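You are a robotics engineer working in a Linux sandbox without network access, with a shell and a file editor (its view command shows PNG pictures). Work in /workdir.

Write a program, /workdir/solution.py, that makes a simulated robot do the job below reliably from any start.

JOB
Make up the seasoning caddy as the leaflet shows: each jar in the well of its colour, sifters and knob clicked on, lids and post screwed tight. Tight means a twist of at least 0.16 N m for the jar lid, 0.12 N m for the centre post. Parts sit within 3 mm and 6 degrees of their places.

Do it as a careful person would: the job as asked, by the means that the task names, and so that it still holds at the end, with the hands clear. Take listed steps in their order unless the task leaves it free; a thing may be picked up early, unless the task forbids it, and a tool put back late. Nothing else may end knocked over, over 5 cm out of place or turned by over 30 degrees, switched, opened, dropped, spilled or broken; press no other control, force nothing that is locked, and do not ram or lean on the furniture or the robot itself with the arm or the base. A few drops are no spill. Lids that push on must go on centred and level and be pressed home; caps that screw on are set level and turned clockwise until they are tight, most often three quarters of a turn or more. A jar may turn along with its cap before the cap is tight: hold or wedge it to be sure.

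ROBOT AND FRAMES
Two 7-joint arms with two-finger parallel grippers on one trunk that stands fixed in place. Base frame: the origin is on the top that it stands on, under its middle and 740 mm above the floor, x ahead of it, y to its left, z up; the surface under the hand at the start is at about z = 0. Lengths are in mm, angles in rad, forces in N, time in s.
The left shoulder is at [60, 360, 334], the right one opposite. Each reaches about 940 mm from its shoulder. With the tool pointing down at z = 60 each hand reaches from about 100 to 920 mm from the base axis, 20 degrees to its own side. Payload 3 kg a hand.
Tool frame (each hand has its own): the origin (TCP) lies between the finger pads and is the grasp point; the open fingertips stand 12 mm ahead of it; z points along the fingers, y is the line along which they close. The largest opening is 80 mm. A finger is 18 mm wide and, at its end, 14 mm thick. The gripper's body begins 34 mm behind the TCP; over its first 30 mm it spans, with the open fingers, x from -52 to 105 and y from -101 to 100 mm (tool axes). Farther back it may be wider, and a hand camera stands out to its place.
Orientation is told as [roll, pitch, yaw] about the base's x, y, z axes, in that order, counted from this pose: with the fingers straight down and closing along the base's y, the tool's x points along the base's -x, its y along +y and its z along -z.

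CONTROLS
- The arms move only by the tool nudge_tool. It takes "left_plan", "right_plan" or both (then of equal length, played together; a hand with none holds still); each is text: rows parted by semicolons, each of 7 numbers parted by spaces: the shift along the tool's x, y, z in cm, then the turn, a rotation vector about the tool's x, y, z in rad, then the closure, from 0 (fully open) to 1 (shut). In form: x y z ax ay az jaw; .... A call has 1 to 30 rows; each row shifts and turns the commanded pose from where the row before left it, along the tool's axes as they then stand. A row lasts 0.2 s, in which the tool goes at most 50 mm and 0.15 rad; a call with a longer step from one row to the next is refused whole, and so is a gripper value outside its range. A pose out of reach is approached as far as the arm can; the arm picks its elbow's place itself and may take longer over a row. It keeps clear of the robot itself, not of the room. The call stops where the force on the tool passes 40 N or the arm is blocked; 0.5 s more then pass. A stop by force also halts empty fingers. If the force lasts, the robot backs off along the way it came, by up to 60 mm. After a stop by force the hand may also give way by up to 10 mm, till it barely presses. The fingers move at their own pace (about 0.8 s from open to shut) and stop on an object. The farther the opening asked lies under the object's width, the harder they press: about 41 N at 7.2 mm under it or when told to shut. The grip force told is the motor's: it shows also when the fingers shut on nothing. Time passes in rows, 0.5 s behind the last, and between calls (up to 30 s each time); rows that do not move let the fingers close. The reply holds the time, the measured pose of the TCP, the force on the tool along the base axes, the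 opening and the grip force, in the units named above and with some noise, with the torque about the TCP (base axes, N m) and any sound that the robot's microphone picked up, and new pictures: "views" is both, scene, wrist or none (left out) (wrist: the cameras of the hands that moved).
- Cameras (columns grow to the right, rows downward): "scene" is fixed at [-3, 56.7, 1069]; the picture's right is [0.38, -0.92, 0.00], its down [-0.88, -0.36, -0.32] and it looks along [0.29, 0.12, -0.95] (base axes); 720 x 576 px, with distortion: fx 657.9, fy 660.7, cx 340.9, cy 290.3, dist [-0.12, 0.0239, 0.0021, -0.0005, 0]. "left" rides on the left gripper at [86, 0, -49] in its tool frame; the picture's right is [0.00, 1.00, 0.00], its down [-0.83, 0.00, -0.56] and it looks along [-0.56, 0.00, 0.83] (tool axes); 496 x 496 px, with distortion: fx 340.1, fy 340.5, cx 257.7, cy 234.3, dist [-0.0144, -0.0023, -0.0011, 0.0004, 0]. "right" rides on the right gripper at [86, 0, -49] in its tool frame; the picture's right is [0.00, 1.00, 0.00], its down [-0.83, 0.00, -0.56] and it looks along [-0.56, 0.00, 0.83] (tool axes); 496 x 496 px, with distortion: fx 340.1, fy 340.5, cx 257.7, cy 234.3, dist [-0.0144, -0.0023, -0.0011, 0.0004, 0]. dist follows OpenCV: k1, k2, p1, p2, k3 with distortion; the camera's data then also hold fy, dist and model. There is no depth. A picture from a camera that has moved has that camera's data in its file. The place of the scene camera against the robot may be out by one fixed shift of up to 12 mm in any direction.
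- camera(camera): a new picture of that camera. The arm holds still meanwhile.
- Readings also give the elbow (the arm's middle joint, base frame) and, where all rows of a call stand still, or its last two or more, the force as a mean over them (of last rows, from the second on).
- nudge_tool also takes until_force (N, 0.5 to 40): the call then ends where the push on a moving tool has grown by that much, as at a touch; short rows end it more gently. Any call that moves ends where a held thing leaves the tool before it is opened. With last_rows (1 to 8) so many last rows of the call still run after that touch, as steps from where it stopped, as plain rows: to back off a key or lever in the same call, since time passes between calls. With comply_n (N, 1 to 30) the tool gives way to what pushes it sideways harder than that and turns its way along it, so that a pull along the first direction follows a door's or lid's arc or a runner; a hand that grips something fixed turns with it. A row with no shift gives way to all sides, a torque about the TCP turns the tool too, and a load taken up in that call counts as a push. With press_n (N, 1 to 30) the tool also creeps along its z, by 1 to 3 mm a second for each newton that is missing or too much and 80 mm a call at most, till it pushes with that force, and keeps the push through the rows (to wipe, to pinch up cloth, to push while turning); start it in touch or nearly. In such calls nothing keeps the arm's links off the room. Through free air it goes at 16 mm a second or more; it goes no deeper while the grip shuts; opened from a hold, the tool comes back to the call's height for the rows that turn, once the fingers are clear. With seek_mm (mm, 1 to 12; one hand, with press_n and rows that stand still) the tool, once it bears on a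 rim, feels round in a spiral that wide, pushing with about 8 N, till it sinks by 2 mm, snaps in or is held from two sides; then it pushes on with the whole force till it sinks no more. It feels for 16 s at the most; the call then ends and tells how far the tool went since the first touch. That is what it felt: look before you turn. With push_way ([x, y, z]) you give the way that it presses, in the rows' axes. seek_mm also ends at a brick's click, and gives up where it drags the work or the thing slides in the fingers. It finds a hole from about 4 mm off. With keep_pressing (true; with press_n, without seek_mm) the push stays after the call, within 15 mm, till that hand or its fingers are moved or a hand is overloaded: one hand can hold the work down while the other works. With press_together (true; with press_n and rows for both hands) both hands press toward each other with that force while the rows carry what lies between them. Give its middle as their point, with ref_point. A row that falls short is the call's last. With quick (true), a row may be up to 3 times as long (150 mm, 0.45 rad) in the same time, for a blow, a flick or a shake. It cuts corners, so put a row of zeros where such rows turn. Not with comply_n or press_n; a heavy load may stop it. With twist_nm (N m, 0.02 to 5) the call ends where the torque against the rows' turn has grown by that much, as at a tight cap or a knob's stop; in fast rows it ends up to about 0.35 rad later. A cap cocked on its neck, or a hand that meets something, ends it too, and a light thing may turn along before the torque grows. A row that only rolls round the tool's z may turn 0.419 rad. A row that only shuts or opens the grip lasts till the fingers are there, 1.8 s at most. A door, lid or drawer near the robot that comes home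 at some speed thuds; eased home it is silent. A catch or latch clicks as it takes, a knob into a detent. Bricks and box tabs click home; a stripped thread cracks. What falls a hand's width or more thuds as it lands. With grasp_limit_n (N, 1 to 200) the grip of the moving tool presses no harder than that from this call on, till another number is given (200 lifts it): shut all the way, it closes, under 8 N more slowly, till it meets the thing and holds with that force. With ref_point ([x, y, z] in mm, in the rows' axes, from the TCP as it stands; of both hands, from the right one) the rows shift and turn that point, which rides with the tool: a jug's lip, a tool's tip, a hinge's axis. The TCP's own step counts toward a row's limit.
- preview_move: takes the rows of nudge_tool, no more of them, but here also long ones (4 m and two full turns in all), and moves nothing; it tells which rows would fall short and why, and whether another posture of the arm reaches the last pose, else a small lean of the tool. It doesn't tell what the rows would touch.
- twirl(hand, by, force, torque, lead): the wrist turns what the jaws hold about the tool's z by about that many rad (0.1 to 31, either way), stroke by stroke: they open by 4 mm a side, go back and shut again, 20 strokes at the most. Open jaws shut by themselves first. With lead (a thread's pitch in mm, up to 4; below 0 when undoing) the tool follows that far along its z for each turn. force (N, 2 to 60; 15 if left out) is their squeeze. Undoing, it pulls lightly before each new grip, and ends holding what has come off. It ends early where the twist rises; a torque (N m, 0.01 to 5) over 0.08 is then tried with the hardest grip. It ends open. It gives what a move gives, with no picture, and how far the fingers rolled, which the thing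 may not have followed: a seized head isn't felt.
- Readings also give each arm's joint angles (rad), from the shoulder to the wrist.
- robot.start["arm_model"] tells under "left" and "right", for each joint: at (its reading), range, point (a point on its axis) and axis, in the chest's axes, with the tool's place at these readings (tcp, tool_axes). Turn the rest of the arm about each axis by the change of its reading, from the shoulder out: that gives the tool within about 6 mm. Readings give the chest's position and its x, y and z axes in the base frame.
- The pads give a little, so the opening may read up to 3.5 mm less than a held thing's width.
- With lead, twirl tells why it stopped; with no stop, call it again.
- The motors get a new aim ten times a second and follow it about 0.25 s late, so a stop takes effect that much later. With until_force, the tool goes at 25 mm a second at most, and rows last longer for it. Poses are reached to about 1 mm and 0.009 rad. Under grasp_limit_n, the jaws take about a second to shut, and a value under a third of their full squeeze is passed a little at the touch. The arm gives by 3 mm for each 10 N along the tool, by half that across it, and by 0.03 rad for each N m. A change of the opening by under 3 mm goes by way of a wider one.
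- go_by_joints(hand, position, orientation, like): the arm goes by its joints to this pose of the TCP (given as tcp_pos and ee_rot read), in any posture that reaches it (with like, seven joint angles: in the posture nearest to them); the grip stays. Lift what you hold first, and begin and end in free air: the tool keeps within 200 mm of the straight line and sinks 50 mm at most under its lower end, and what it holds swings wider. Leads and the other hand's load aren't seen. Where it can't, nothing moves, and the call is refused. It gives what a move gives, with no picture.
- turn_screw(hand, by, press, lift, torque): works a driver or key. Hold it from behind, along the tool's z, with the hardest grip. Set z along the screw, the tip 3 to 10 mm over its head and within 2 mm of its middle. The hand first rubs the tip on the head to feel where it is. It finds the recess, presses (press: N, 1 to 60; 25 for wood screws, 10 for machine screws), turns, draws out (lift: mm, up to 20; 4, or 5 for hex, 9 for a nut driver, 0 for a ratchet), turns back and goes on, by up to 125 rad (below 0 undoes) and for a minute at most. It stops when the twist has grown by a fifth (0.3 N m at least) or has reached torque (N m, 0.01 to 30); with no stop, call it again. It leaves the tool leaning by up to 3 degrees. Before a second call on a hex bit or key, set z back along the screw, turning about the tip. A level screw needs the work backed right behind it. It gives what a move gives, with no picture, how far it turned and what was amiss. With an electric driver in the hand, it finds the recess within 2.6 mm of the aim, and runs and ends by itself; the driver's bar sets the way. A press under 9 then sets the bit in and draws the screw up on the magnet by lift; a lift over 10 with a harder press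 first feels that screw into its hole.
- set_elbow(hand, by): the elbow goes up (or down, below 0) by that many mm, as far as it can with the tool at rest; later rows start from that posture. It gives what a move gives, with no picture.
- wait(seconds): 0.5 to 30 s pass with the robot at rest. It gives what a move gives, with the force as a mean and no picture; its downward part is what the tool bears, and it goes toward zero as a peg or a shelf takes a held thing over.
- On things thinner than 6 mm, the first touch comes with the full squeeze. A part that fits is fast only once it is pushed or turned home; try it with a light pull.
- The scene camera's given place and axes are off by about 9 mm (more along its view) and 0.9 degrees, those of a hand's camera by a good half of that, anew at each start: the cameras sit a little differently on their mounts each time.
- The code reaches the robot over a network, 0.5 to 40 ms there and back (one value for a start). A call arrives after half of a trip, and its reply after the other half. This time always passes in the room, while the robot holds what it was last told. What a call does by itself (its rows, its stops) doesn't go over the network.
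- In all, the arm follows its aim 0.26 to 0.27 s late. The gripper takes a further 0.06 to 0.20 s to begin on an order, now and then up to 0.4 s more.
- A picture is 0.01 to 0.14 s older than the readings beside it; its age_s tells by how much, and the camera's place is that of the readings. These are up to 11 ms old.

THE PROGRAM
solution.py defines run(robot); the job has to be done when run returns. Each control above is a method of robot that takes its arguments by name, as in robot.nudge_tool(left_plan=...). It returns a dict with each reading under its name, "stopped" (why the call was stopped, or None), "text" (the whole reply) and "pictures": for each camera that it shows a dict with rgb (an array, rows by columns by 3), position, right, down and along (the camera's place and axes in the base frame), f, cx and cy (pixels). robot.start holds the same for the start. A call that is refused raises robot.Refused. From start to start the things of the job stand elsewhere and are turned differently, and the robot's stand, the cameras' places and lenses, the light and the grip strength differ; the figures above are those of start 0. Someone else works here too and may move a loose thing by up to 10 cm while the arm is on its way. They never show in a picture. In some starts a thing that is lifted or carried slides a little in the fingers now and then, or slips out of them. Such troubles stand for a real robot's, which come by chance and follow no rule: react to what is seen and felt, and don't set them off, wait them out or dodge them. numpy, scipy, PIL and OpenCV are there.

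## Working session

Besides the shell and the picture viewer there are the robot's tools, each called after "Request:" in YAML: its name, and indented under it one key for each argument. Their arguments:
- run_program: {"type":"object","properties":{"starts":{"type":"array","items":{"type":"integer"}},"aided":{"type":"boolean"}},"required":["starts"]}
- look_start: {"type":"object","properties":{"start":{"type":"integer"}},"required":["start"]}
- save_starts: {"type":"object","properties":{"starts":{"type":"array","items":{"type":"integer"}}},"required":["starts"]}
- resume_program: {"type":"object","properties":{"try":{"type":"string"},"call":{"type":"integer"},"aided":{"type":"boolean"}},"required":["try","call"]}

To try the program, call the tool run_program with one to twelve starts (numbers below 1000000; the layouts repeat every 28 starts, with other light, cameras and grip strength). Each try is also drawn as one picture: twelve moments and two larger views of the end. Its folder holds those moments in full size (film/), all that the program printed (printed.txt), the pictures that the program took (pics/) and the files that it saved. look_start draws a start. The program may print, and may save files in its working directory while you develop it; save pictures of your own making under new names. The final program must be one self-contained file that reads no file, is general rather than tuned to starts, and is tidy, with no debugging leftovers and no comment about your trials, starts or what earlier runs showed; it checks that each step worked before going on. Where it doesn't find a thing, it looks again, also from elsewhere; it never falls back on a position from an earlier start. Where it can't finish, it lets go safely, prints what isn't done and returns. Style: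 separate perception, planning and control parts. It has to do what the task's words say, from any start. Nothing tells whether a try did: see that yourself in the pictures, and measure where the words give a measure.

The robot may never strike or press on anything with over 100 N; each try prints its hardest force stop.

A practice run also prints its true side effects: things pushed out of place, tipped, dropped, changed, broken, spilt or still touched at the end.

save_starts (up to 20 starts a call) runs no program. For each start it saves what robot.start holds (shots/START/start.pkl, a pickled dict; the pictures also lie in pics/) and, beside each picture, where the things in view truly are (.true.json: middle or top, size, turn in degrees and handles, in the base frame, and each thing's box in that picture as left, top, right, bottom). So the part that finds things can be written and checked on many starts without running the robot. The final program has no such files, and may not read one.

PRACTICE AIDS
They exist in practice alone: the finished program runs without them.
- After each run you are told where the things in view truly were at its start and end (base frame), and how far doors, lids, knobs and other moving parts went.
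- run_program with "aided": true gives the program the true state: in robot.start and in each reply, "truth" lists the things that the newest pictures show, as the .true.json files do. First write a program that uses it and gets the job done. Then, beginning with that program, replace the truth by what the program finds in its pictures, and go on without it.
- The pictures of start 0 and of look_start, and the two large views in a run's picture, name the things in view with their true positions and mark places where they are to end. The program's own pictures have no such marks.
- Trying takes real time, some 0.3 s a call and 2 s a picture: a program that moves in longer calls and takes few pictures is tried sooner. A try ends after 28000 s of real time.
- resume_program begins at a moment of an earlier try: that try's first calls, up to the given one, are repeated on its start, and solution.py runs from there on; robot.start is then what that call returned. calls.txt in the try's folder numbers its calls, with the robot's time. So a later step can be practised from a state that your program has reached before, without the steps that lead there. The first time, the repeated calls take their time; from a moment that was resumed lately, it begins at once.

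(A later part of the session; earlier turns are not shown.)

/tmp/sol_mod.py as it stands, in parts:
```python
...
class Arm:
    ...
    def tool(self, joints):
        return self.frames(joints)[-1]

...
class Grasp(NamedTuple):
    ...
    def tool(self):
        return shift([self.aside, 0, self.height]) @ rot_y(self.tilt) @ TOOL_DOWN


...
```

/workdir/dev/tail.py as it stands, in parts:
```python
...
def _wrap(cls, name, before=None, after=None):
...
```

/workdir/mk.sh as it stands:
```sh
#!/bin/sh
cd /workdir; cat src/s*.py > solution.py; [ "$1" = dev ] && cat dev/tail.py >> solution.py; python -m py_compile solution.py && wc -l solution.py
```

Request:
run_program:
  starts: [105,171,114,175,118,101,138,15,132,107,109,52]
  aided: true

```text
start 105: the program ran to its end; ended at 67 s after 34 calls; force stops 0; side effects: none; picture: runs/041_start105/film.png
truly, at the start (base frame, mm): caddy base middle [310.0, 510.0, 20.0], turned -90.0 degrees; paprika jar middle [72.0, 521.0, 48.0], turned 69.0 degrees; turmeric jar middle [240.0, 933.0, 56.0], turned 121.0 degrees; oregano jar middle [139.0, 796.0, 48.0], turned 131.0 degrees; garlic jar middle [290.0, 854.0, 56.0], turned 87.0 degrees; pepper jar middle [398.0, 842.0, 56.0], turned -155.0 degrees; sifter middle [430.0, 288.0, 9.0], turned -155.0 degrees; jar lid middle [155.0, 249.0, 11.0], turned -152.0 degrees; sifter middle [373.0, 45.0, 9.0], turned -154.0 degrees; jar lid middle [267.0, 169.0, 19.0], turned 163.0 degrees; sifter middle [148.0, 544.0, 5.0], turned 153.0 degrees; jar lid middle [150.0, -27.0, 11.0], turned -12.0 degrees; sifter middle [260.0, -2.0, 5.0], turned 18.0 degrees; jar lid middle [244.0, 248.0, 19.0], turned 111.0 degrees; sifter middle [142.0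, 172.0, 5.0], turned -144.0 degrees; jar lid middle [355.0, 137.0, 19.0], turned -106.0 degrees
truly, at the end (base frame, mm): caddy base middle [310.0, 510.0, 20.0], turned -90.0 degrees; turmeric jar middle [240.0, 933.0, 56.0], turned 121.0 degrees; oregano jar middle [139.0, 796.0, 48.0], turned 131.0 degrees; garlic jar middle [290.0, 854.0, 56.0], turned 87.0 degrees; pepper jar middle [398.0, 842.0, 56.0], turned -155.0 degrees; sifter middle [430.0, 288.0, 9.0], turned -155.0 degrees; jar lid middle [155.0, 249.0, 11.0], turned -152.0 degrees; sifter middle [373.0, 45.0, 9.0], turned -154.0 degrees; jar lid middle [267.0, 169.0, 19.0], turned 163.0 degrees; jar lid middle [150.0, -27.0, 11.0], turned -12.0 degrees; sifter middle [260.0, -2.0, 5.0], turned 18.0 degrees; jar lid middle [244.0, 248.0, 19.0], turned 111.0 degrees; sifter middle [142.0, 172.0, 5.0], turned -144.0 degrees; jar lid middle [355.0, 137.0, 19.0], turned -106.0 degrees; carrying knob middle [373.0, 973.0, 18.0], turned -156.0 degrees
Not fitted: 1 x red jar, 1 x yellow jar, 1 x green jar, 1 x purple jar, 1 x blue jar, 1 x post, 1 x knob, 5 x lid, 5 x sifter
Traceback (most recent call last):
  File "solution.py", line 2792, in run
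    job.survey()
    ~~~~~~~~~~^^
  File "solution.py", line 2852, in g
    r = f(*a, **k)
  File "solution.py", line 2339, in survey
    self.scene.find(name, views, tumbled=False)
    ~~~~~~~~~~~~~~~^^^^^^^^^^^^^^^^^^^^^^^^^^^^
  File "solution.py", line 2854, in g
    m = after(r, *a, **k)
TypeError: <lambda>() got an unexpected keyword argument 'tumbled'
t 66.8 calls 34 cpu 20

start 171: the program ran to its end; ended at 86 s after 37 calls; force stops 0; side effects: none; picture: runs/041_start171/film.png
truly, at the start (base frame, mm): caddy base middle [310.0, 410.0, 20.0], turned -90.0 degrees; turmeric jar middle [416.0, 828.0, 56.0], turned -161.0 degrees; oregano jar middle [475.0, 762.0, 22.0], turned 97.0 degrees; pepper jar middle [318.0, 703.0, 56.0], turned -55.0 degrees; sifter middle [226.0, 186.0, 13.0], turned 35.0 degrees; jar lid middle [286.0, -99.0, 11.0], turned 58.0 degrees; sifter middle [105.0, 237.0, 5.0], turned 60.0 degrees; jar lid middle [432.0, 131.0, 15.0], turned -174.0 degrees; sifter middle [142.0, 40.0, 5.0], turned 148.0 degrees; jar lid middle [351.0, -7.0, 19.0], turned -111.0 degrees; sifter middle [421.0, 35.0, 12.0], turned 26.0 degrees; jar lid middle [121.0, 124.0, 11.0], turned -25.0 degrees; sifter middle [246.0, 75.0, 13.0], turned -66.0 degrees; jar lid middle [211.0, -38.0, 16.0], turned 175.0 degrees; carrying knob middle [307.0, 592.0, 23.0], turned -32.0 degrees; seasoning caddy leaflet middle [600.0, 329.0, 133.0], turned -85.0 degrees
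truly, at the end (base frame, mm): caddy base middle [310.0, 410.0, 20.0], turned -90.0 degrees; paprika jar middle [128.0, 682.0, 48.0], turned 179.0 degrees; turmeric jar middle [416.0, 828.0, 56.0], turned -161.0 degrees; oregano jar middle [475.0, 762.0, 22.0], turned 97.0 degrees; garlic jar middle [146.0, 589.0, 48.0], turned 56.0 degrees; pepper jar middle [318.0, 703.0, 56.0], turned -55.0 degrees; sifter middle [226.0, 186.0, 13.0], turned 35.0 degrees; jar lid middle [286.0, -99.0, 11.0], turned 58.0 degrees; sifter middle [105.0, 237.0, 5.0], turned 60.0 degrees; jar lid middle [432.0, 131.0, 15.0], turned -174.0 degrees; sifter middle [142.0, 40.0, 5.0], turned 148.0 degrees; jar lid middle [351.0, -7.0, 19.0], turned -111.0 degrees; sifter middle [421.0, 35.0, 12.0], turned 26.0 degrees; jar lid middle [121.0, 124.0, 11.0], turned -25.0 degrees; sifter middle [246.0, 75.0, 13.0], turned -66.0 degrees; jar lid middle [211.0, -38.0, 16.0], turned 175.0 degrees
Not fitted: 1 x red jar, 1 x yellow jar, 1 x green jar, 1 x purple jar, 1 x blue jar, 1 x post, 1 x knob, 5 x lid, 5 x sifter
Traceback (most recent call last):
  File "solution.py", line 2792, in run
    job.survey()
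    ~~~~~~~~~~^^
  File "solution.py", line 2852, in g
    r = f(*a, **k)
  File "solution.py", line 2339, in survey
    self.scene.find(name, views, tumbled=False)
    ~~~~~~~~~~~~~~~^^^^^^^^^^^^^^^^^^^^^^^^^^^^
  File "solution.py", line 2854, in g
    m = after(r, *a, **k)
TypeError: <lambda>() got an unexpected keyword argument 'tumbled'
t 86.3 calls 37 cpu 43

start 114: the program ran to its end; ended at 85 s after 37 calls; force stops 0; side effects: none; picture: runs/041_start114/film.png
truly, at the start (base frame, mm): caddy base middle [310.0, 210.0, 20.0], turned -90.0 degrees; paprika jar middle [115.0, 226.0, 48.0], turned -168.0 degrees; turmeric jar middle [389.0, 623.0, 56.0], turned -30.0 degrees; oregano jar middle [192.0, 452.0, 48.0], turned 110.0 degrees; garlic jar middle [211.0, 626.0, 56.0], turned -132.0 degrees; pepper jar middle [423.0, 509.0, 56.0], turned -2.0 degrees; sifter middle [153.0, 22.0, 5.0], turned -16.0 degrees; jar lid middle [283.0, -304.0, 11.0], turned 28.0 degrees; sifter middle [236.0, 2.0, 13.0], turned -149.0 degrees; jar lid middle [222.0, -75.0, 19.0], turned -177.0 degrees; sifter middle [111.0, -81.0, 5.0], turned -168.0 degrees; jar lid middle [296.0, -171.0, 19.0], turned -87.0 degrees; sifter middle [413.0, -185.0, 13.0], turned -130.0 degrees; jar lid middle [134.0, -259.0, 11.0], turned -175.0 degrees; sifter middle [41.0, -130.0, 5.0], turned 78.0 degrees; jar lid middle [381.0, 11.0, 19.0], turned 24.0 degrees
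truly, at the end (base frame, mm): caddy base middle [310.0, 210.0, 20.0], turned -90.0 degrees; paprika jar middle [115.0, 226.0, 48.0], turned -168.0 degrees; turmeric jar middle [389.0, 623.0, 56.0], turned -30.0 degrees; oregano jar middle [192.0, 452.0, 48.0], turned 110.0 degrees; garlic jar middle [211.0, 626.0, 56.0], turned -132.0 degrees; pepper jar middle [423.0, 509.0, 56.0], turned -2.0 degrees; sifter middle [153.0, 22.0, 5.0], turned -16.0 degrees; jar lid middle [283.0, -304.0, 11.0], turned 28.0 degrees; sifter middle [236.0, 2.0, 13.0], turned -149.0 degrees; jar lid middle [222.0, -75.0, 19.0], turned -177.0 degrees; sifter middle [111.0, -81.0, 5.0], turned -168.0 degrees; jar lid middle [296.0, -171.0, 19.0], turned -87.0 degrees; sifter middle [413.0, -185.0, 13.0], turned -130.0 degrees; jar lid middle [134.0, -259.0, 11.0], turned -175.0 degrees; sifter middle [41.0, -130.0, 5.0], turned 78.0 degrees; jar lid middle [381.0, 11.0, 19.0], turned 24.0 degrees
Not fitted: 1 x red jar, 1 x yellow jar, 1 x green jar, 1 x purple jar, 1 x blue jar, 1 x post, 1 x knob, 5 x lid, 5 x sifter
Traceback (most recent call last):
  File "solution.py", line 2792, in run
    job.survey()
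    ~~~~~~~~~~^^
  File "solution.py", line 2852, in g
    r = f(*a, **k)
  File "solution.py", line 2339, in survey
    self.scene.find(name, views, tumbled=False)
    ~~~~~~~~~~~~~~~^^^^^^^^^^^^^^^^^^^^^^^^^^^^
  File "solution.py", line 2854, in g
    m = after(r, *a, **k)
TypeError: <lambda>() got an unexpected keyword argument 'tumbled'
t 84.5 calls 37 cpu 40

start 175: the program ran to its end; ended at 74 s after 38 calls; force stops 0; side effects: none; picture: runs/041_start175/film.png
truly, at the start (base frame, mm): caddy base middle [294.0, 503.0, 20.0], turned -91.0 degrees; paprika jar middle [76.0, 796.0, 48.0], turned -139.0 degrees; turmeric jar middle [172.0, 1001.0, 48.0], turned -97.0 degrees; oregano jar middle [123.0, 570.0, 48.0], turned 10.0 degrees; garlic jar middle [89.0, 674.0, 48.0], turned -138.0 degrees; pepper jar middle [397.0, 834.0, 56.0], turned 111.0 degrees; sifter middle [230.0, 104.0, 13.0], turned -167.0 degrees; jar lid middle [233.0, 232.0, 19.0], turned -33.0 degrees; sifter middle [514.0, 260.0, 5.0], turned 158.0 degrees; jar lid middle [421.0, 168.0, 18.0], turned -132.0 degrees; sifter middle [85.0, 467.0, 5.0], turned 149.0 degrees; jar lid middle [380.0, 69.0, 19.0], turned -21.0 degrees; sifter middle [21.0, 137.0, 5.0], turned -171.0 degrees; jar lid middle [324.0, 331.0, 19.0], turned -65.0 degrees; sifter middle [139.0, 189.0, 5.0], turned 131.0 degrees; jar lid middle [291.0, 6.0, 11.0], turned 67.0 degrees
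truly, at the end (base frame, mm): caddy base middle [294.0, 503.0, 20.0], turned -91.0 degrees; turmeric jar middle [172.0, 1001.0, 48.0], turned -97.0 degrees; pepper jar middle [397.0, 834.0, 56.0], turned 111.0 degrees; sifter middle [230.0, 104.0, 13.0], turned -167.0 degrees; jar lid middle [233.0, 232.0, 19.0], turned -33.0 degrees; sifter middle [514.0, 260.0, 5.0], turned 158.0 degrees; jar lid middle [421.0, 168.0, 18.0], turned -132.0 degrees; jar lid middle [380.0, 69.0, 19.0], turned -21.0 degrees; sifter middle [21.0, 137.0, 5.0], turned -171.0 degrees; jar lid middle [324.0, 331.0, 19.0], turned -65.0 degrees; sifter middle [139.0, 189.0, 5.0], turned 131.0 degrees; jar lid middle [291.0, 6.0, 11.0], turned 67.0 degrees; centre post middle [288.0, 751.0, 77.0], turned -156.0 degrees; carrying knob middle [244.0, 667.0, 23.0], turned 16.0 degrees
Not fitted: 1 x red jar, 1 x yellow jar, 1 x green jar, 1 x purple jar, 1 x blue jar, 1 x post, 1 x knob, 5 x lid, 5 x sifter
Traceback (most recent call last):
  File "solution.py", line 2792, in run
    job.survey()
    ~~~~~~~~~~^^
  File "solution.py", line 2852, in g
    r = f(*a, **k)
  File "solution.py", line 2339, in survey
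    self.scene.find(name, views, tumbled=False)
    ~~~~~~~~~~~~~~~^^^^^^^^^^^^^^^^^^^^^^^^^^^^
  File "solution.py", line 2854, in g
    m = after(r, *a, **k)
TypeError: <lambda>() got an unexpected keyword argument 'tumbled'
t 73.7 calls 38 cpu 26

start 118: the program ran to its end; ended at 90 s after 41 calls; force stops 0; side effects: none; picture: runs/041_start118/film.png
truly, at the start (base frame, mm): caddy base middle [310.0, -90.0, 20.0], turned -90.0 degrees; paprika jar middle [407.0, 323.0, 56.0], turned -31.0 degrees; turmeric jar middle [501.0, 163.0, 48.0], turned 26.0 degrees; oregano jar middle [264.0, 449.0, 48.0], turned -64.0 degrees; garlic jar middle [100.0, 1.0, 48.0], turned 54.0 degrees; pepper jar middle [150.0, 74.0, 22.0], turned -103.0 degrees; sifter middle [281.0, -253.0, 13.0], turned 129.0 degrees; jar lid middle [215.0, -383.0, 19.0], turned 43.0 degrees; sifter middle [320.0, 71.0, 13.0], turned -135.0 degrees; jar lid middle [33.0, -487.0, 11.0], turned -91.0 degrees; sifter middle [317.0, -355.0, 13.0], turned -20.0 degrees; jar lid middle [146.0, -255.0, 11.0], turned 106.0 degrees; sifter middle [301.0, -439.0, 13.0], turned -172.0 degrees; jar lid middle [393.0, -598.0, 11.0], turned 126.0 degrees; sifter middle [423.0, -460.0, 11.0], turned 91.0 degrees; jar lid middle [393.0, -335.0, 19.0], turned -40.0 degrees
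truly, at the end (base frame, mm): caddy base middle [310.0, -90.0, 20.0], turned -90.0 degrees; paprika jar middle [407.0, 323.0, 56.0], turned -31.0 degrees; turmeric jar middle [501.0, 163.0, 48.0], turned 26.0 degrees; oregano jar middle [264.0, 449.0, 48.0], turned -64.0 degrees; garlic jar middle [100.0, 1.0, 48.0], turned 54.0 degrees; pepper jar middle [150.0, 74.0, 22.0], turned -103.0 degrees; sifter middle [281.0, -253.0, 13.0], turned 129.0 degrees; jar lid middle [215.0, -383.0, 19.0], turned 43.0 degrees; sifter middle [320.0, 71.0, 13.0], turned -135.0 degrees; jar lid middle [33.0, -487.0, 11.0], turned -91.0 degrees; sifter middle [317.0, -355.0, 13.0], turned -20.0 degrees; jar lid middle [146.0, -255.0, 11.0], turned 106.0 degrees; sifter middle [301.0, -439.0, 13.0], turned -172.0 degrees; jar lid middle [393.0, -598.0, 11.0], turned 126.0 degrees; sifter middle [423.0, -460.0, 11.0], turned 91.0 degrees; jar lid middle [393.0, -335.0, 19.0], turned -40.0 degrees
Not fitted: 1 x red jar, 1 x yellow jar, 1 x green jar, 1 x purple jar, 1 x blue jar, 1 x post, 1 x knob, 5 x lid, 5 x sifter
Traceback (most recent call last):
  File "solution.py", line 2792, in run
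    job.survey()
    ~~~~~~~~~~^^
  File "solution.py", line 2852, in g
    r = f(*a, **k)
  File "solution.py", line 2339, in survey
    self.scene.find(name, views, tumbled=False)
    ~~~~~~~~~~~~~~~^^^^^^^^^^^^^^^^^^^^^^^^^^^^
  File "solution.py", line 2854, in g
    m = after(r, *a, **k)
TypeError: <lambda>() got an unexpected keyword argument 'tumbled'
t 89.8 calls 41 cpu 47

start 101: the program ran to its end; ended at 68 s after 36 calls; force stops 0; side effects: none; picture: runs/041_start101/film.png
truly, at the start (base frame, mm): caddy base middle [313.0, 208.0, 20.0], turned -90.0 degrees; paprika jar middle [529.0, 495.0, 48.0], turned 99.0 degrees; garlic jar middle [375.0, 391.0, 56.0], turned 108.0 degrees; sifter middle [282.0, 16.0, 13.0], turned -6.0 degrees; jar lid middle [377.0, -188.0, 19.0], turned -72.0 degrees; sifter middle [416.0, -35.0, 13.0], turned 154.0 degrees; jar lid middle [226.0, -205.0, 19.0], turned -115.0 degrees; sifter middle [134.0, 89.0, 5.0], turned 169.0 degrees; jar lid middle [232.0, -53.0, 19.0], turned -66.0 degrees; sifter middle [230.0, -295.0, 5.0], turned 167.0 degrees; jar lid middle [76.0, -87.0, 11.0], turned -51.0 degrees; sifter middle [517.0, -47.0, 5.0], turned 170.0 degrees; jar lid middle [457.0, -146.0, 11.0], turned -37.0 degrees; centre post middle [347.0, 515.0, 77.0], turned -4.0 degrees; carrying knob middle [306.0, 579.0, 23.0], turned 173.0 degrees; cheese grater leaflet middle [594.0, -540.0, 133.0], turned -90.0 degrees
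truly, at the end (base frame, mm): caddy base middle [313.0, 208.0, 20.0], turned -90.0 degrees; turmeric jar middle [173.0, 631.0, 52.0], turned 53.0 degrees; oregano jar middle [92.0, 472.0, 48.0], turned 9.0 degrees; garlic jar middle [375.0, 391.0, 56.0], turned 108.0 degrees; pepper jar middle [209.0, 740.0, 48.0], turned 135.0 degrees; sifter middle [282.0, 16.0, 13.0], turned -6.0 degrees; jar lid middle [377.0, -188.0, 19.0], turned -72.0 degrees; sifter middle [416.0, -35.0, 13.0], turned 154.0 degrees; jar lid middle [226.0, -205.0, 19.0], turned -115.0 degrees; sifter middle [134.0, 89.0, 5.0], turned 169.0 degrees; jar lid middle [232.0, -53.0, 19.0], turned -66.0 degrees; sifter middle [230.0, -295.0, 5.0], turned 167.0 degrees; jar lid middle [76.0, -87.0, 11.0], turned -51.0 degrees; sifter middle [517.0, -47.0, 5.0], turned 170.0 degrees; jar lid middle [457.0, -146.0, 11.0], turned -37.0 degrees; centre post middle [347.0, 515.0, 77.0], turned -4.0 degrees
Not fitted: 1 x red jar, 1 x yellow jar, 1 x green jar, 1 x purple jar, 1 x blue jar, 1 x post, 1 x knob, 5 x lid, 5 x sifter
Traceback (most recent call last):
  File "solution.py", line 2792, in run
    job.survey()
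    ~~~~~~~~~~^^
  File "solution.py", line 2852, in g
    r = f(*a, **k)
  File "solution.py", line 2339, in survey
    self.scene.find(name, views, tumbled=False)
    ~~~~~~~~~~~~~~~^^^^^^^^^^^^^^^^^^^^^^^^^^^^
  File "solution.py", line 2854, in g
    m = after(r, *a, **k)
TypeError: <lambda>() got an unexpected keyword argument 'tumbled'
t 68.2 calls 36 cpu 26

start 138: the program ran to its end; ended at 69 s after 37 calls; force stops 0; side effects: none; picture: runs/041_start138/film.png
truly, at the start (base frame, mm): caddy base middle [310.0, 110.0, 20.0], turned -90.0 degrees; paprika jar middle [466.0, 587.0, 22.0], turned 120.0 degrees; turmeric jar middle [258.0, 515.0, 56.0], turned -118.0 degrees; garlic jar middle [368.0, 338.0, 56.0], turned 174.0 degrees; pepper jar middle [391.0, 629.0, 48.0], turned -119.0 degrees; sifter middle [93.0, 84.0, 5.0], turned -140.0 degrees; jar lid middle [236.0, -215.0, 19.0], turned 166.0 degrees; sifter middle [352.0, -246.0, 13.0], turned -58.0 degrees; jar lid middle [293.0, -396.0, 11.0], turned 60.0 degrees; sifter middle [401.0, -179.0, 13.0], turned -96.0 degrees; jar lid middle [116.0, -203.0, 11.0], turned 23.0 degrees; sifter middle [321.0, -145.0, 13.0], turned 79.0 degrees; jar lid middle [207.0, -136.0, 19.0], turned 60.0 degrees; sifter middle [108.0, -10.0, 5.0], turned 34.0 degrees; jar lid middle [385.0, -351.0, 17.0], turned -68.0 degrees; centre post middle [306.0, 305.0, 77.0], turned 122.0 degrees
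truly, at the end (base frame, mm): caddy base middle [310.0, 110.0, 20.0], turned -90.0 degrees; paprika jar middle [466.0, 587.0, 22.0], turned 120.0 degrees; turmeric jar middle [258.0, 515.0, 56.0], turned -118.0 degrees; oregano jar middle [137.0, 537.0, 48.0], turned 128.0 degrees; garlic jar middle [368.0, 338.0, 56.0], turned 174.0 degrees; pepper jar middle [391.0, 629.0, 48.0], turned -119.0 degrees; sifter middle [93.0, 84.0, 5.0], turned -140.0 degrees; jar lid middle [236.0, -215.0, 19.0], turned 166.0 degrees; sifter middle [352.0, -246.0, 13.0], turned -58.0 degrees; jar lid middle [293.0, -396.0, 11.0], turned 60.0 degrees; sifter middle [401.0, -179.0, 13.0], turned -96.0 degrees; jar lid middle [116.0, -203.0, 11.0], turned 23.0 degrees; sifter middle [321.0, -145.0, 13.0], turned 79.0 degrees; jar lid middle [207.0, -136.0, 19.0], turned 60.0 degrees; sifter middle [108.0, -10.0, 5.0], turned 34.0 degrees; jar lid middle [385.0, -351.0, 17.0], turned -68.0 degrees
Not fitted: 1 x red jar, 1 x yellow jar, 1 x green jar, 1 x purple jar, 1 x blue jar, 1 x post, 1 x knob, 5 x lid, 5 x sifter
Traceback (most recent call last):
  File "solution.py", line 2792, in run
    job.survey()
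    ~~~~~~~~~~^^
  File "solution.py", line 2852, in g
    r = f(*a, **k)
  File "solution.py", line 2339, in survey
    self.scene.find(name, views, tumbled=False)
    ~~~~~~~~~~~~~~~^^^^^^^^^^^^^^^^^^^^^^^^^^^^
  File "solution.py", line 2854, in g
    m = after(r, *a, **k)
TypeError: <lambda>() got an unexpected keyword argument 'tumbled'
t 69.4 calls 37 cpu 26

start 15: the program ran to its end; ended at 81 s after 43 calls; force stops 0; side effects: none; picture: runs/041_start15/film.png
truly, at the start (base frame, mm): caddy base middle [320.0, 408.0, 20.0], turned -91.0 degrees; paprika jar middle [284.0, 579.0, 56.0], turned 69.0 degrees; turmeric jar middle [183.0, 799.0, 22.0], turned 90.0 degrees; oregano jar middle [426.0, 776.0, 56.0], turned -125.0 degrees; garlic jar middle [354.0, 565.0, 56.0], turned -76.0 degrees; pepper jar middle [297.0, 844.0, 56.0], turned -70.0 degrees; sifter middle [310.0, 98.0, 13.0], turned -110.0 degrees; jar lid middle [317.0, 230.0, 19.0], turned -99.0 degrees; sifter middle [137.0, 147.0, 5.0], turned 2.0 degrees; jar lid middle [385.0, 125.0, 19.0], turned -36.0 degrees; sifter middle [209.0, -33.0, 11.0], turned -130.0 degrees; jar lid middle [119.0, 3.0, 11.0], turned 117.0 degrees; sifter middle [388.0, 5.0, 13.0], turned -2.0 degrees; jar lid middle [582.0, 152.0, 11.0], turned 66.0 degrees; sifter middle [391.0, -87.0, 5.0], turned 83.0 degrees; jar lid middle [310.0, -31.0, 19.0], turned -123.0 degrees
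truly, at the end (base frame, mm): caddy base middle [320.0, 408.0, 20.0], turned -91.0 degrees; turmeric jar middle [183.0, 799.0, 22.0], turned 90.0 degrees; oregano jar middle [426.0, 776.0, 56.0], turned -125.0 degrees; garlic jar middle [354.0, 565.0, 56.0], turned -76.0 degrees; pepper jar middle [297.0, 844.0, 56.0], turned -70.0 degrees; sifter middle [310.0, 98.0, 13.0], turned -110.0 degrees; jar lid middle [317.0, 230.0, 19.0], turned -99.0 degrees; sifter middle [137.0, 147.0, 5.0], turned 2.0 degrees; jar lid middle [385.0, 125.0, 19.0], turned -36.0 degrees; sifter middle [209.0, -33.0, 11.0], turned -130.0 degrees; jar lid middle [119.0, 3.0, 11.0], turned 117.0 degrees; sifter middle [388.0, 5.0, 13.0], turned -2.0 degrees; jar lid middle [582.0, 152.0, 11.0], turned 66.0 degrees; sifter middle [391.0, -87.0, 5.0], turned 83.0 degrees; jar lid middle [310.0, -31.0, 19.0], turned -123.0 degrees; centre post middle [146.0, 640.0, 69.0], turned -87.0 degrees
Not fitted: 1 x red jar, 1 x yellow jar, 1 x green jar, 1 x purple jar, 1 x blue jar, 1 x post, 1 x knob, 5 x lid, 5 x sifter
Traceback (most recent call last):
  File "solution.py", line 2792, in run
    job.survey()
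    ~~~~~~~~~~^^
  File "solution.py", line 2852, in g
    r = f(*a, **k)
  File "solution.py", line 2339, in survey
    self.scene.find(name, views, tumbled=False)
    ~~~~~~~~~~~~~~~^^^^^^^^^^^^^^^^^^^^^^^^^^^^
  File "solution.py", line 2854, in g
    m = after(r, *a, **k)
TypeError: <lambda>() got an unexpected keyword argument 'tumbled'
t 80.8 calls 43 cpu 27

start 132: the program ran to its end; ended at 93 s after 42 calls; force stops 0; side effects: none; picture: runs/041_start132/film.png
truly, at the start (base frame, mm): caddy base middle [328.0, -81.0, 20.0], turned -90.0 degrees; paprika jar middle [254.0, 256.0, 56.0], turned -2.0 degrees; turmeric jar middle [414.0, 199.0, 56.0], turned 95.0 degrees; oregano jar middle [143.0, 102.0, 48.0], turned -152.0 degrees; garlic jar middle [150.0, -35.0, 48.0], turned 32.0 degrees; pepper jar middle [253.0, 149.0, 56.0], turned 137.0 degrees; sifter middle [248.0, -508.0, 13.0], turned 69.0 degrees; jar lid middle [149.0, -127.0, 11.0], turned -140.0 degrees; sifter middle [564.0, -333.0, 5.0], turned 82.0 degrees; jar lid middle [430.0, -440.0, 16.0], turned 77.0 degrees; sifter middle [342.0, -456.0, 13.0], turned -85.0 degrees; jar lid middle [327.0, -603.0, 11.0], turned -117.0 degrees; sifter middle [319.0, -384.0, 13.0], turned 154.0 degrees; jar lid middle [210.0, -339.0, 19.0], turned 171.0 degrees; sifter middle [237.0, -257.0, 13.0], turned 15.0 degrees; jar lid middle [244.0, -595.0, 11.0], turned -154.0 degrees
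truly, at the end (base frame, mm): caddy base middle [328.0, -81.0, 20.0], turned -90.0 degrees; paprika jar middle [254.0, 256.0, 56.0], turned -2.0 degrees; turmeric jar middle [414.0, 199.0, 56.0], turned 95.0 degrees; oregano jar middle [143.0, 102.0, 48.0], turned -152.0 degrees; garlic jar middle [150.0, -35.0, 48.0], turned 32.0 degrees; pepper jar middle [253.0, 149.0, 56.0], turned 137.0 degrees; sifter middle [248.0, -508.0, 13.0], turned 69.0 degrees; jar lid middle [149.0, -127.0, 11.0], turned -140.0 degrees; sifter middle [564.0, -333.0, 5.0], turned 82.0 degrees; jar lid middle [430.0, -440.0, 16.0], turned 77.0 degrees; sifter middle [342.0, -456.0, 13.0], turned -85.0 degrees; jar lid middle [327.0, -603.0, 11.0], turned -117.0 degrees; sifter middle [319.0, -384.0, 13.0], turned 154.0 degrees; jar lid middle [244.0, -595.0, 11.0], turned -154.0 degrees; centre post middle [254.0, 73.0, 77.0], turned -60.0 degrees; carrying knob middle [107.0, 217.0, 15.0], turned 70.0 degrees
Not fitted: 1 x red jar, 1 x yellow jar, 1 x green jar, 1 x purple jar, 1 x blue jar, 1 x post, 1 x knob, 5 x lid, 5 x sifter
Traceback (most recent call last):
  File "solution.py", line 2792, in run
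    job.survey()
    ~~~~~~~~~~^^
  File "solution.py", line 2852, in g
    r = f(*a, **k)
  File "solution.py", line 2339, in survey
    self.scene.find(name, views, tumbled=False)
    ~~~~~~~~~~~~~~~^^^^^^^^^^^^^^^^^^^^^^^^^^^^
  File "solution.py", line 2854, in g
    m = after(r, *a, **k)
TypeError: <lambda>() got an unexpected keyword argument 'tumbled'
t 92.5 calls 42 cpu 43

start 107: the program ran to its end; ended at 84 s after 38 calls; force stops 0; side effects: none; picture: runs/041_start107/film.png
truly, at the start (base frame, mm): caddy base middle [310.0, 210.0, 20.0], turned -90.0 degrees; paprika jar middle [126.0, 200.0, 48.0], turned -158.0 degrees; turmeric jar middle [238.0, 518.0, 56.0], turned -177.0 degrees; garlic jar middle [407.0, 663.0, 56.0], turned -14.0 degrees; pepper jar middle [287.0, 392.0, 56.0], turned -168.0 degrees; sifter middle [63.0, -84.0, 5.0], turned -171.0 degrees; jar lid middle [401.0, -116.0, 19.0], turned -1.0 degrees; sifter middle [297.0, 54.0, 13.0], turned -54.0 degrees; jar lid middle [262.0, -139.0, 19.0], turned 135.0 degrees; sifter middle [293.0, -56.0, 13.0], turned -139.0 degrees; jar lid middle [98.0, -217.0, 11.0], turned 144.0 degrees; sifter middle [423.0, 28.0, 11.0], turned -49.0 degrees; jar lid middle [126.0, 1.0, 11.0], turned 79.0 degrees; sifter middle [428.0, -283.0, 5.0], turned 138.0 degrees; jar lid middle [219.0, -14.0, 19.0], turned -91.0 degrees; centre post middle [389.0, 430.0, 77.0], turned 162.0 degrees
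truly, at the end (base frame, mm): caddy base middle [310.0, 210.0, 20.0], turned -90.0 degrees; paprika jar middle [126.0, 200.0, 48.0], turned -158.0 degrees; turmeric jar middle [238.0, 518.0, 56.0], turned -177.0 degrees; oregano jar middle [109.0, 638.0, 48.0], turned -6.0 degrees; garlic jar middle [407.0, 663.0, 56.0], turned -14.0 degrees; pepper jar middle [287.0, 392.0, 56.0], turned -168.0 degrees; sifter middle [63.0, -84.0, 5.0], turned -171.0 degrees; jar lid middle [401.0, -116.0, 19.0], turned -1.0 degrees; sifter middle [297.0, 54.0, 13.0], turned -54.0 degrees; jar lid middle [262.0, -139.0, 19.0], turned 135.0 degrees; sifter middle [293.0, -56.0, 13.0], turned -139.0 degrees; jar lid middle [98.0, -217.0, 11.0], turned 144.0 degrees; sifter middle [423.0, 28.0, 11.0], turned -49.0 degrees; jar lid middle [126.0, 1.0, 11.0], turned 79.0 degrees; sifter middle [428.0, -283.0, 5.0], turned 138.0 degrees; jar lid middle [219.0, -14.0, 19.0], turned -91.0 degrees
Not fitted: 1 x red jar, 1 x yellow jar, 1 x green jar, 1 x purple jar, 1 x blue jar, 1 x post, 1 x knob, 5 x lid, 5 x sifter
Traceback (most recent call last):
  File "solution.py", line 2792, in run
    job.survey()
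    ~~~~~~~~~~^^
  File "solution.py", line 2852, in g
    r = f(*a, **k)
  File "solution.py", line 2339, in survey
    self.scene.find(name, views, tumbled=False)
    ~~~~~~~~~~~~~~~^^^^^^^^^^^^^^^^^^^^^^^^^^^^
  File "solution.py", line 2854, in g
    m = after(r, *a, **k)
TypeError: <lambda>() got an unexpected keyword argument 'tumbled'
t 83.8 calls 38 cpu 40

start 109: the program ran to its end; ended at 84 s after 37 calls; force stops 0; side effects: none; picture: runs/041_start109/film.png
truly, at the start (base frame, mm): caddy base middle [275.0, 206.0, 20.0], turned -86.0 degrees; paprika jar middle [367.0, 601.0, 56.0], turned -82.0 degrees; turmeric jar middle [395.0, 526.0, 56.0], turned -58.0 degrees; oregano jar middle [276.0, 425.0, 56.0], turned 13.0 degrees; garlic jar middle [419.0, 370.0, 56.0], turned -116.0 degrees; pepper jar middle [215.0, 638.0, 56.0], turned 124.0 degrees; sifter middle [235.0, 35.0, 13.0], turned -90.0 degrees; jar lid middle [345.0, -83.0, 19.0], turned 88.0 degrees; sifter middle [310.0, 35.0, 13.0], turned -90.0 degrees; jar lid middle [147.0, -21.0, 11.0], turned -58.0 degrees; sifter middle [397.0, -10.0, 13.0], turned -176.0 degrees; jar lid middle [422.0, -104.0, 18.0], turned -171.0 degrees; sifter middle [360.0, -290.0, 5.0], turned 160.0 degrees; jar lid middle [288.0, -196.0, 19.0], turned 124.0 degrees; sifter middle [289.0, -301.0, 5.0], turned 111.0 degrees; jar lid middle [81.0, -211.0, 11.0], turned 105.0 degrees
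truly, at the end (base frame, mm): caddy base middle [275.0, 206.0, 20.0], turned -86.0 degrees; paprika jar middle [367.0, 601.0, 56.0], turned -82.0 degrees; turmeric jar middle [395.0, 526.0, 56.0], turned -58.0 degrees; oregano jar middle [276.0, 425.0, 56.0], turned 13.0 degrees; garlic jar middle [419.0, 370.0, 56.0], turned -116.0 degrees; pepper jar middle [215.0, 638.0, 56.0], turned 124.0 degrees; sifter middle [235.0, 35.0, 13.0], turned -90.0 degrees; jar lid middle [345.0, -83.0, 19.0], turned 88.0 degrees; sifter middle [310.0, 35.0, 13.0], turned -90.0 degrees; jar lid middle [147.0, -21.0, 11.0], turned -58.0 degrees; sifter middle [397.0, -10.0, 13.0], turned -176.0 degrees; jar lid middle [422.0, -104.0, 18.0], turned -171.0 degrees; sifter middle [360.0, -290.0, 5.0], turned 160.0 degrees; jar lid middle [288.0, -196.0, 19.0], turned 124.0 degrees; sifter middle [289.0, -301.0, 5.0], turned 111.0 degrees; jar lid middle [81.0, -211.0, 11.0], turned 105.0 degrees
Not fitted: 1 x red jar, 1 x yellow jar, 1 x green jar, 1 x purple jar, 1 x blue jar, 1 x post, 1 x knob, 5 x lid, 5 x sifter
Traceback (most recent call last):
  File "solution.py", line 2792, in run
    job.survey()
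    ~~~~~~~~~~^^
  File "solution.py", line 2852, in g
    r = f(*a, **k)
  File "solution.py", line 2339, in survey
    self.scene.find(name, views, tumbled=False)
    ~~~~~~~~~~~~~~~^^^^^^^^^^^^^^^^^^^^^^^^^^^^
  File "solution.py", line 2854, in g
    m = after(r, *a, **k)
TypeError: <lambda>() got an unexpected keyword argument 'tumbled'
t 83.6 calls 37 cpu 43

start 52: the program ran to its end; ended at 79 s after 41 calls; force stops 0; side effects: none; picture: runs/041_start52/film.png
truly, at the start (base frame, mm): caddy base middle [310.0, 210.0, 20.0], turned -90.0 degrees; turmeric jar middle [177.0, 555.0, 52.0], turned -48.0 degrees; oregano jar middle [393.0, 653.0, 56.0], turned -159.0 degrees; garlic jar middle [413.0, 434.0, 56.0], turned 4.0 degrees; pepper jar middle [333.0, 437.0, 56.0], turned 10.0 degrees; sifter middle [241.0, -119.0, 13.0], turned 20.0 degrees; jar lid middle [385.0, -189.0, 19.0], turned 92.0 degrees; sifter middle [154.0, 65.0, 5.0], turned -106.0 degrees; jar lid middle [194.0, -287.0, 11.0], turned 16.0 degrees; sifter middle [114.0, 142.0, 5.0], turned 8.0 degrees; jar lid middle [353.0, -115.0, 19.0], turned -25.0 degrees; sifter middle [427.0, -51.0, 10.0], turned -2.0 degrees; jar lid middle [132.0, -26.0, 11.0], turned -63.0 degrees; sifter middle [281.0, 10.0, 13.0], turned -46.0 degrees; jar lid middle [277.0, -298.0, 11.0], turned -81.0 degrees; centre post middle [492.0, 558.0, 69.0], turned -86.0 degrees
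truly, at the end (base frame, mm): caddy base middle [310.0, 210.0, 20.0], turned -90.0 degrees; paprika jar middle [126.0, 497.0, 22.0], turned 154.0 degrees; turmeric jar middle [177.0, 555.0, 52.0], turned -48.0 degrees; oregano jar middle [393.0, 653.0, 56.0], turned -159.0 degrees; garlic jar middle [413.0, 434.0, 56.0], turned 4.0 degrees; pepper jar middle [333.0, 437.0, 56.0], turned 10.0 degrees; sifter middle [241.0, -119.0, 13.0], turned 20.0 degrees; jar lid middle [385.0, -189.0, 19.0], turned 92.0 degrees; sifter middle [154.0, 65.0, 5.0], turned -106.0 degrees; jar lid middle [194.0, -287.0, 11.0], turned 16.0 degrees; sifter middle [114.0, 142.0, 5.0], turned 8.0 degrees; jar lid middle [353.0, -115.0, 19.0], turned -25.0 degrees; sifter middle [427.0, -51.0, 10.0], turned -2.0 degrees; jar lid middle [132.0, -26.0, 11.0], turned -63.0 degrees; sifter middle [281.0, 10.0, 13.0], turned -46.0 degrees; jar lid middle [277.0, -298.0, 11.0], turned -81.0 degrees
Not fitted: 1 x red jar, 1 x yellow jar, 1 x green jar, 1 x purple jar, 1 x blue jar, 1 x post, 1 x knob, 5 x lid, 5 x sifter
Traceback (most recent call last):
  File "solution.py", line 2792, in run
    job.survey()
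    ~~~~~~~~~~^^
  File "solution.py", line 2852, in g
    r = f(*a, **k)
  File "solution.py", line 2339, in survey
    self.scene.find(name, views, tumbled=False)
    ~~~~~~~~~~~~~~~^^^^^^^^^^^^^^^^^^^^^^^^^^^^
  File "solution.py", line 2854, in g
    m = after(r, *a, **k)
TypeError: <lambda>() got an unexpected keyword argument 'tumbled'
t 78.7 calls 41 cpu 27
```

```bash
cd /workdir; export OMP_NUM_THREADS=1 OPENBLAS_NUM_THREADS=1; cut -c1-190 dev/hooks.py
```

```text
_wrap(Scene, 'confirm', before=lambda s, p, v: _grades.clear() or _LAST.__setitem__('before', p.middle),
      after=lambda r, s, p, v: f"CONFIRM {p.name} {r} grades {_grades} moved {p.middle - _LAST['before']} at {p.middle} {vs_truth(p.name, p.pose)}")
_sup = []
_wrap(None, 'fit_edges', after=lambda r, *a, **k: _sup.append(round(float(max(r.values(), default=0)), 2)))
_wrap(None, 'held_pose', before=lambda *a: _sup.clear(), after=lambda r, name, pose, view, tool, *a: f"HELD {name} support {_sup[:1]} best {max(_sup)} change {untwist(r @ inverse(pose)) * [1
_wrap(Scene, 'find', after=lambda r, s, name, *a: f"FIND {name} {[p.middle.round().tolist() for p in r]}")
_wrap(Job, 'carry_out', before=lambda j, m: f"MOVE {m.part.name} {m.pick.hand} from {m.part.middle} to {'seat' if m.seat else 'table' if m.puts else 'hand'} {m.puts and m.puts[0].pose[:3, 3]
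_wrap(Job, 'recover', before=lambda j, t: f"RECOVER {t}")
_wrap(Fitter, 'lower', after=lambda r, s, pose, *a: f"LOWERED to {s.load_offset(pose)}")
_wrap(Fitter, 'stroke', after=lambda r, s, hand, part, *a, **k: f"STROKE {part.name} {r} turned {part.turned:.2f}")
_wrap(Scout, 'survey', after=lambda r, j: print('lacking', {n: j.scene.lacking(n) for n in NEEDED if j.scene.lacking(n)}))
```

```bash
cd /workdir; sed -i "s/after=lambda r, s, name, \*a: f\"FIND/after=lambda r, s, name, *a, **k: f\"FIND/" dev/hooks.py; cat >> dev/hooks.py <<'EOF'
_wrap(Fitter, 'shove', before=lambda j, part, hold: f"SHOVE {part.name} {hold.hand} at {part.middle} by {hold.exit[0]} tilt {np.arccos(-hold.tool[2, 2]):.2f}")
EOF
./mk.sh dev; rm -rf runs/041_*/pics runs/041_*/film
```

```text
2914 solution.py
```

Request:
run_program:
  starts: [52]
  aided: true

```text
start 52: the program ran to its end; ended at 1311 s after 619 calls; force stops 0; side effects: none; picture: runs/042_start52/film.png
truly, at the start (base frame, mm): caddy base middle [310.0, 210.0, 20.0], turned -90.0 degrees; turmeric jar middle [177.0, 555.0, 52.0], turned -48.0 degrees; oregano jar middle [393.0, 653.0, 56.0], turned -159.0 degrees; garlic jar middle [413.0, 434.0, 56.0], turned 4.0 degrees; pepper jar middle [333.0, 437.0, 56.0], turned 10.0 degrees; sifter middle [241.0, -119.0, 13.0], turned 20.0 degrees; jar lid middle [385.0, -189.0, 19.0], turned 92.0 degrees; sifter middle [154.0, 65.0, 5.0], turned -106.0 degrees; jar lid middle [194.0, -287.0, 11.0], turned 16.0 degrees; sifter middle [114.0, 142.0, 5.0], turned 8.0 degrees; jar lid middle [353.0, -115.0, 19.0], turned -25.0 degrees; sifter middle [427.0, -51.0, 10.0], turned -2.0 degrees; jar lid middle [132.0, -26.0, 11.0], turned -63.0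 degrees; sifter middle [281.0, 10.0, 13.0], turned -46.0 degrees; jar lid middle [277.0, -298.0, 11.0], turned -81.0 degrees; centre post middle [492.0, 558.0, 69.0], turned -86.0 degrees
truly, at the end (base frame, mm): caddy base middle [310.0, 210.0, 20.0], turned -90.0 degrees; paprika jar middle [238.0, 211.0, 58.0], turned 87.0 degrees; turmeric jar middle [287.0, 142.0, 58.0], turned 69.0 degrees; oregano jar middle [368.0, 168.0, 58.0], turned 141.0 degrees; garlic jar middle [368.0, 252.0, 58.0], turned -57.0 degrees; pepper jar middle [288.0, 279.0, 58.0], turned 14.0 degrees; jar lid middle [368.0, 168.0, 100.0], turned 12.0 degrees; jar lid middle [288.0, 279.0, 100.0], turned -9.0 degrees; jar lid middle [287.0, 142.0, 100.0], turned -110.0 degrees; jar lid middle [238.0, 211.0, 100.0], turned -94.0 degrees; jar lid middle [368.0, 252.0, 100.0], turned -47.0 degrees; centre post middle [310.0, 210.0, 97.0], turned 145.0 degrees; carrying knob middle [310.0, 210.0, 168.0], turned 154.0 degrees
lacking {}
The caddy is made up.
t 1311.0 calls 619 cpu 242
```

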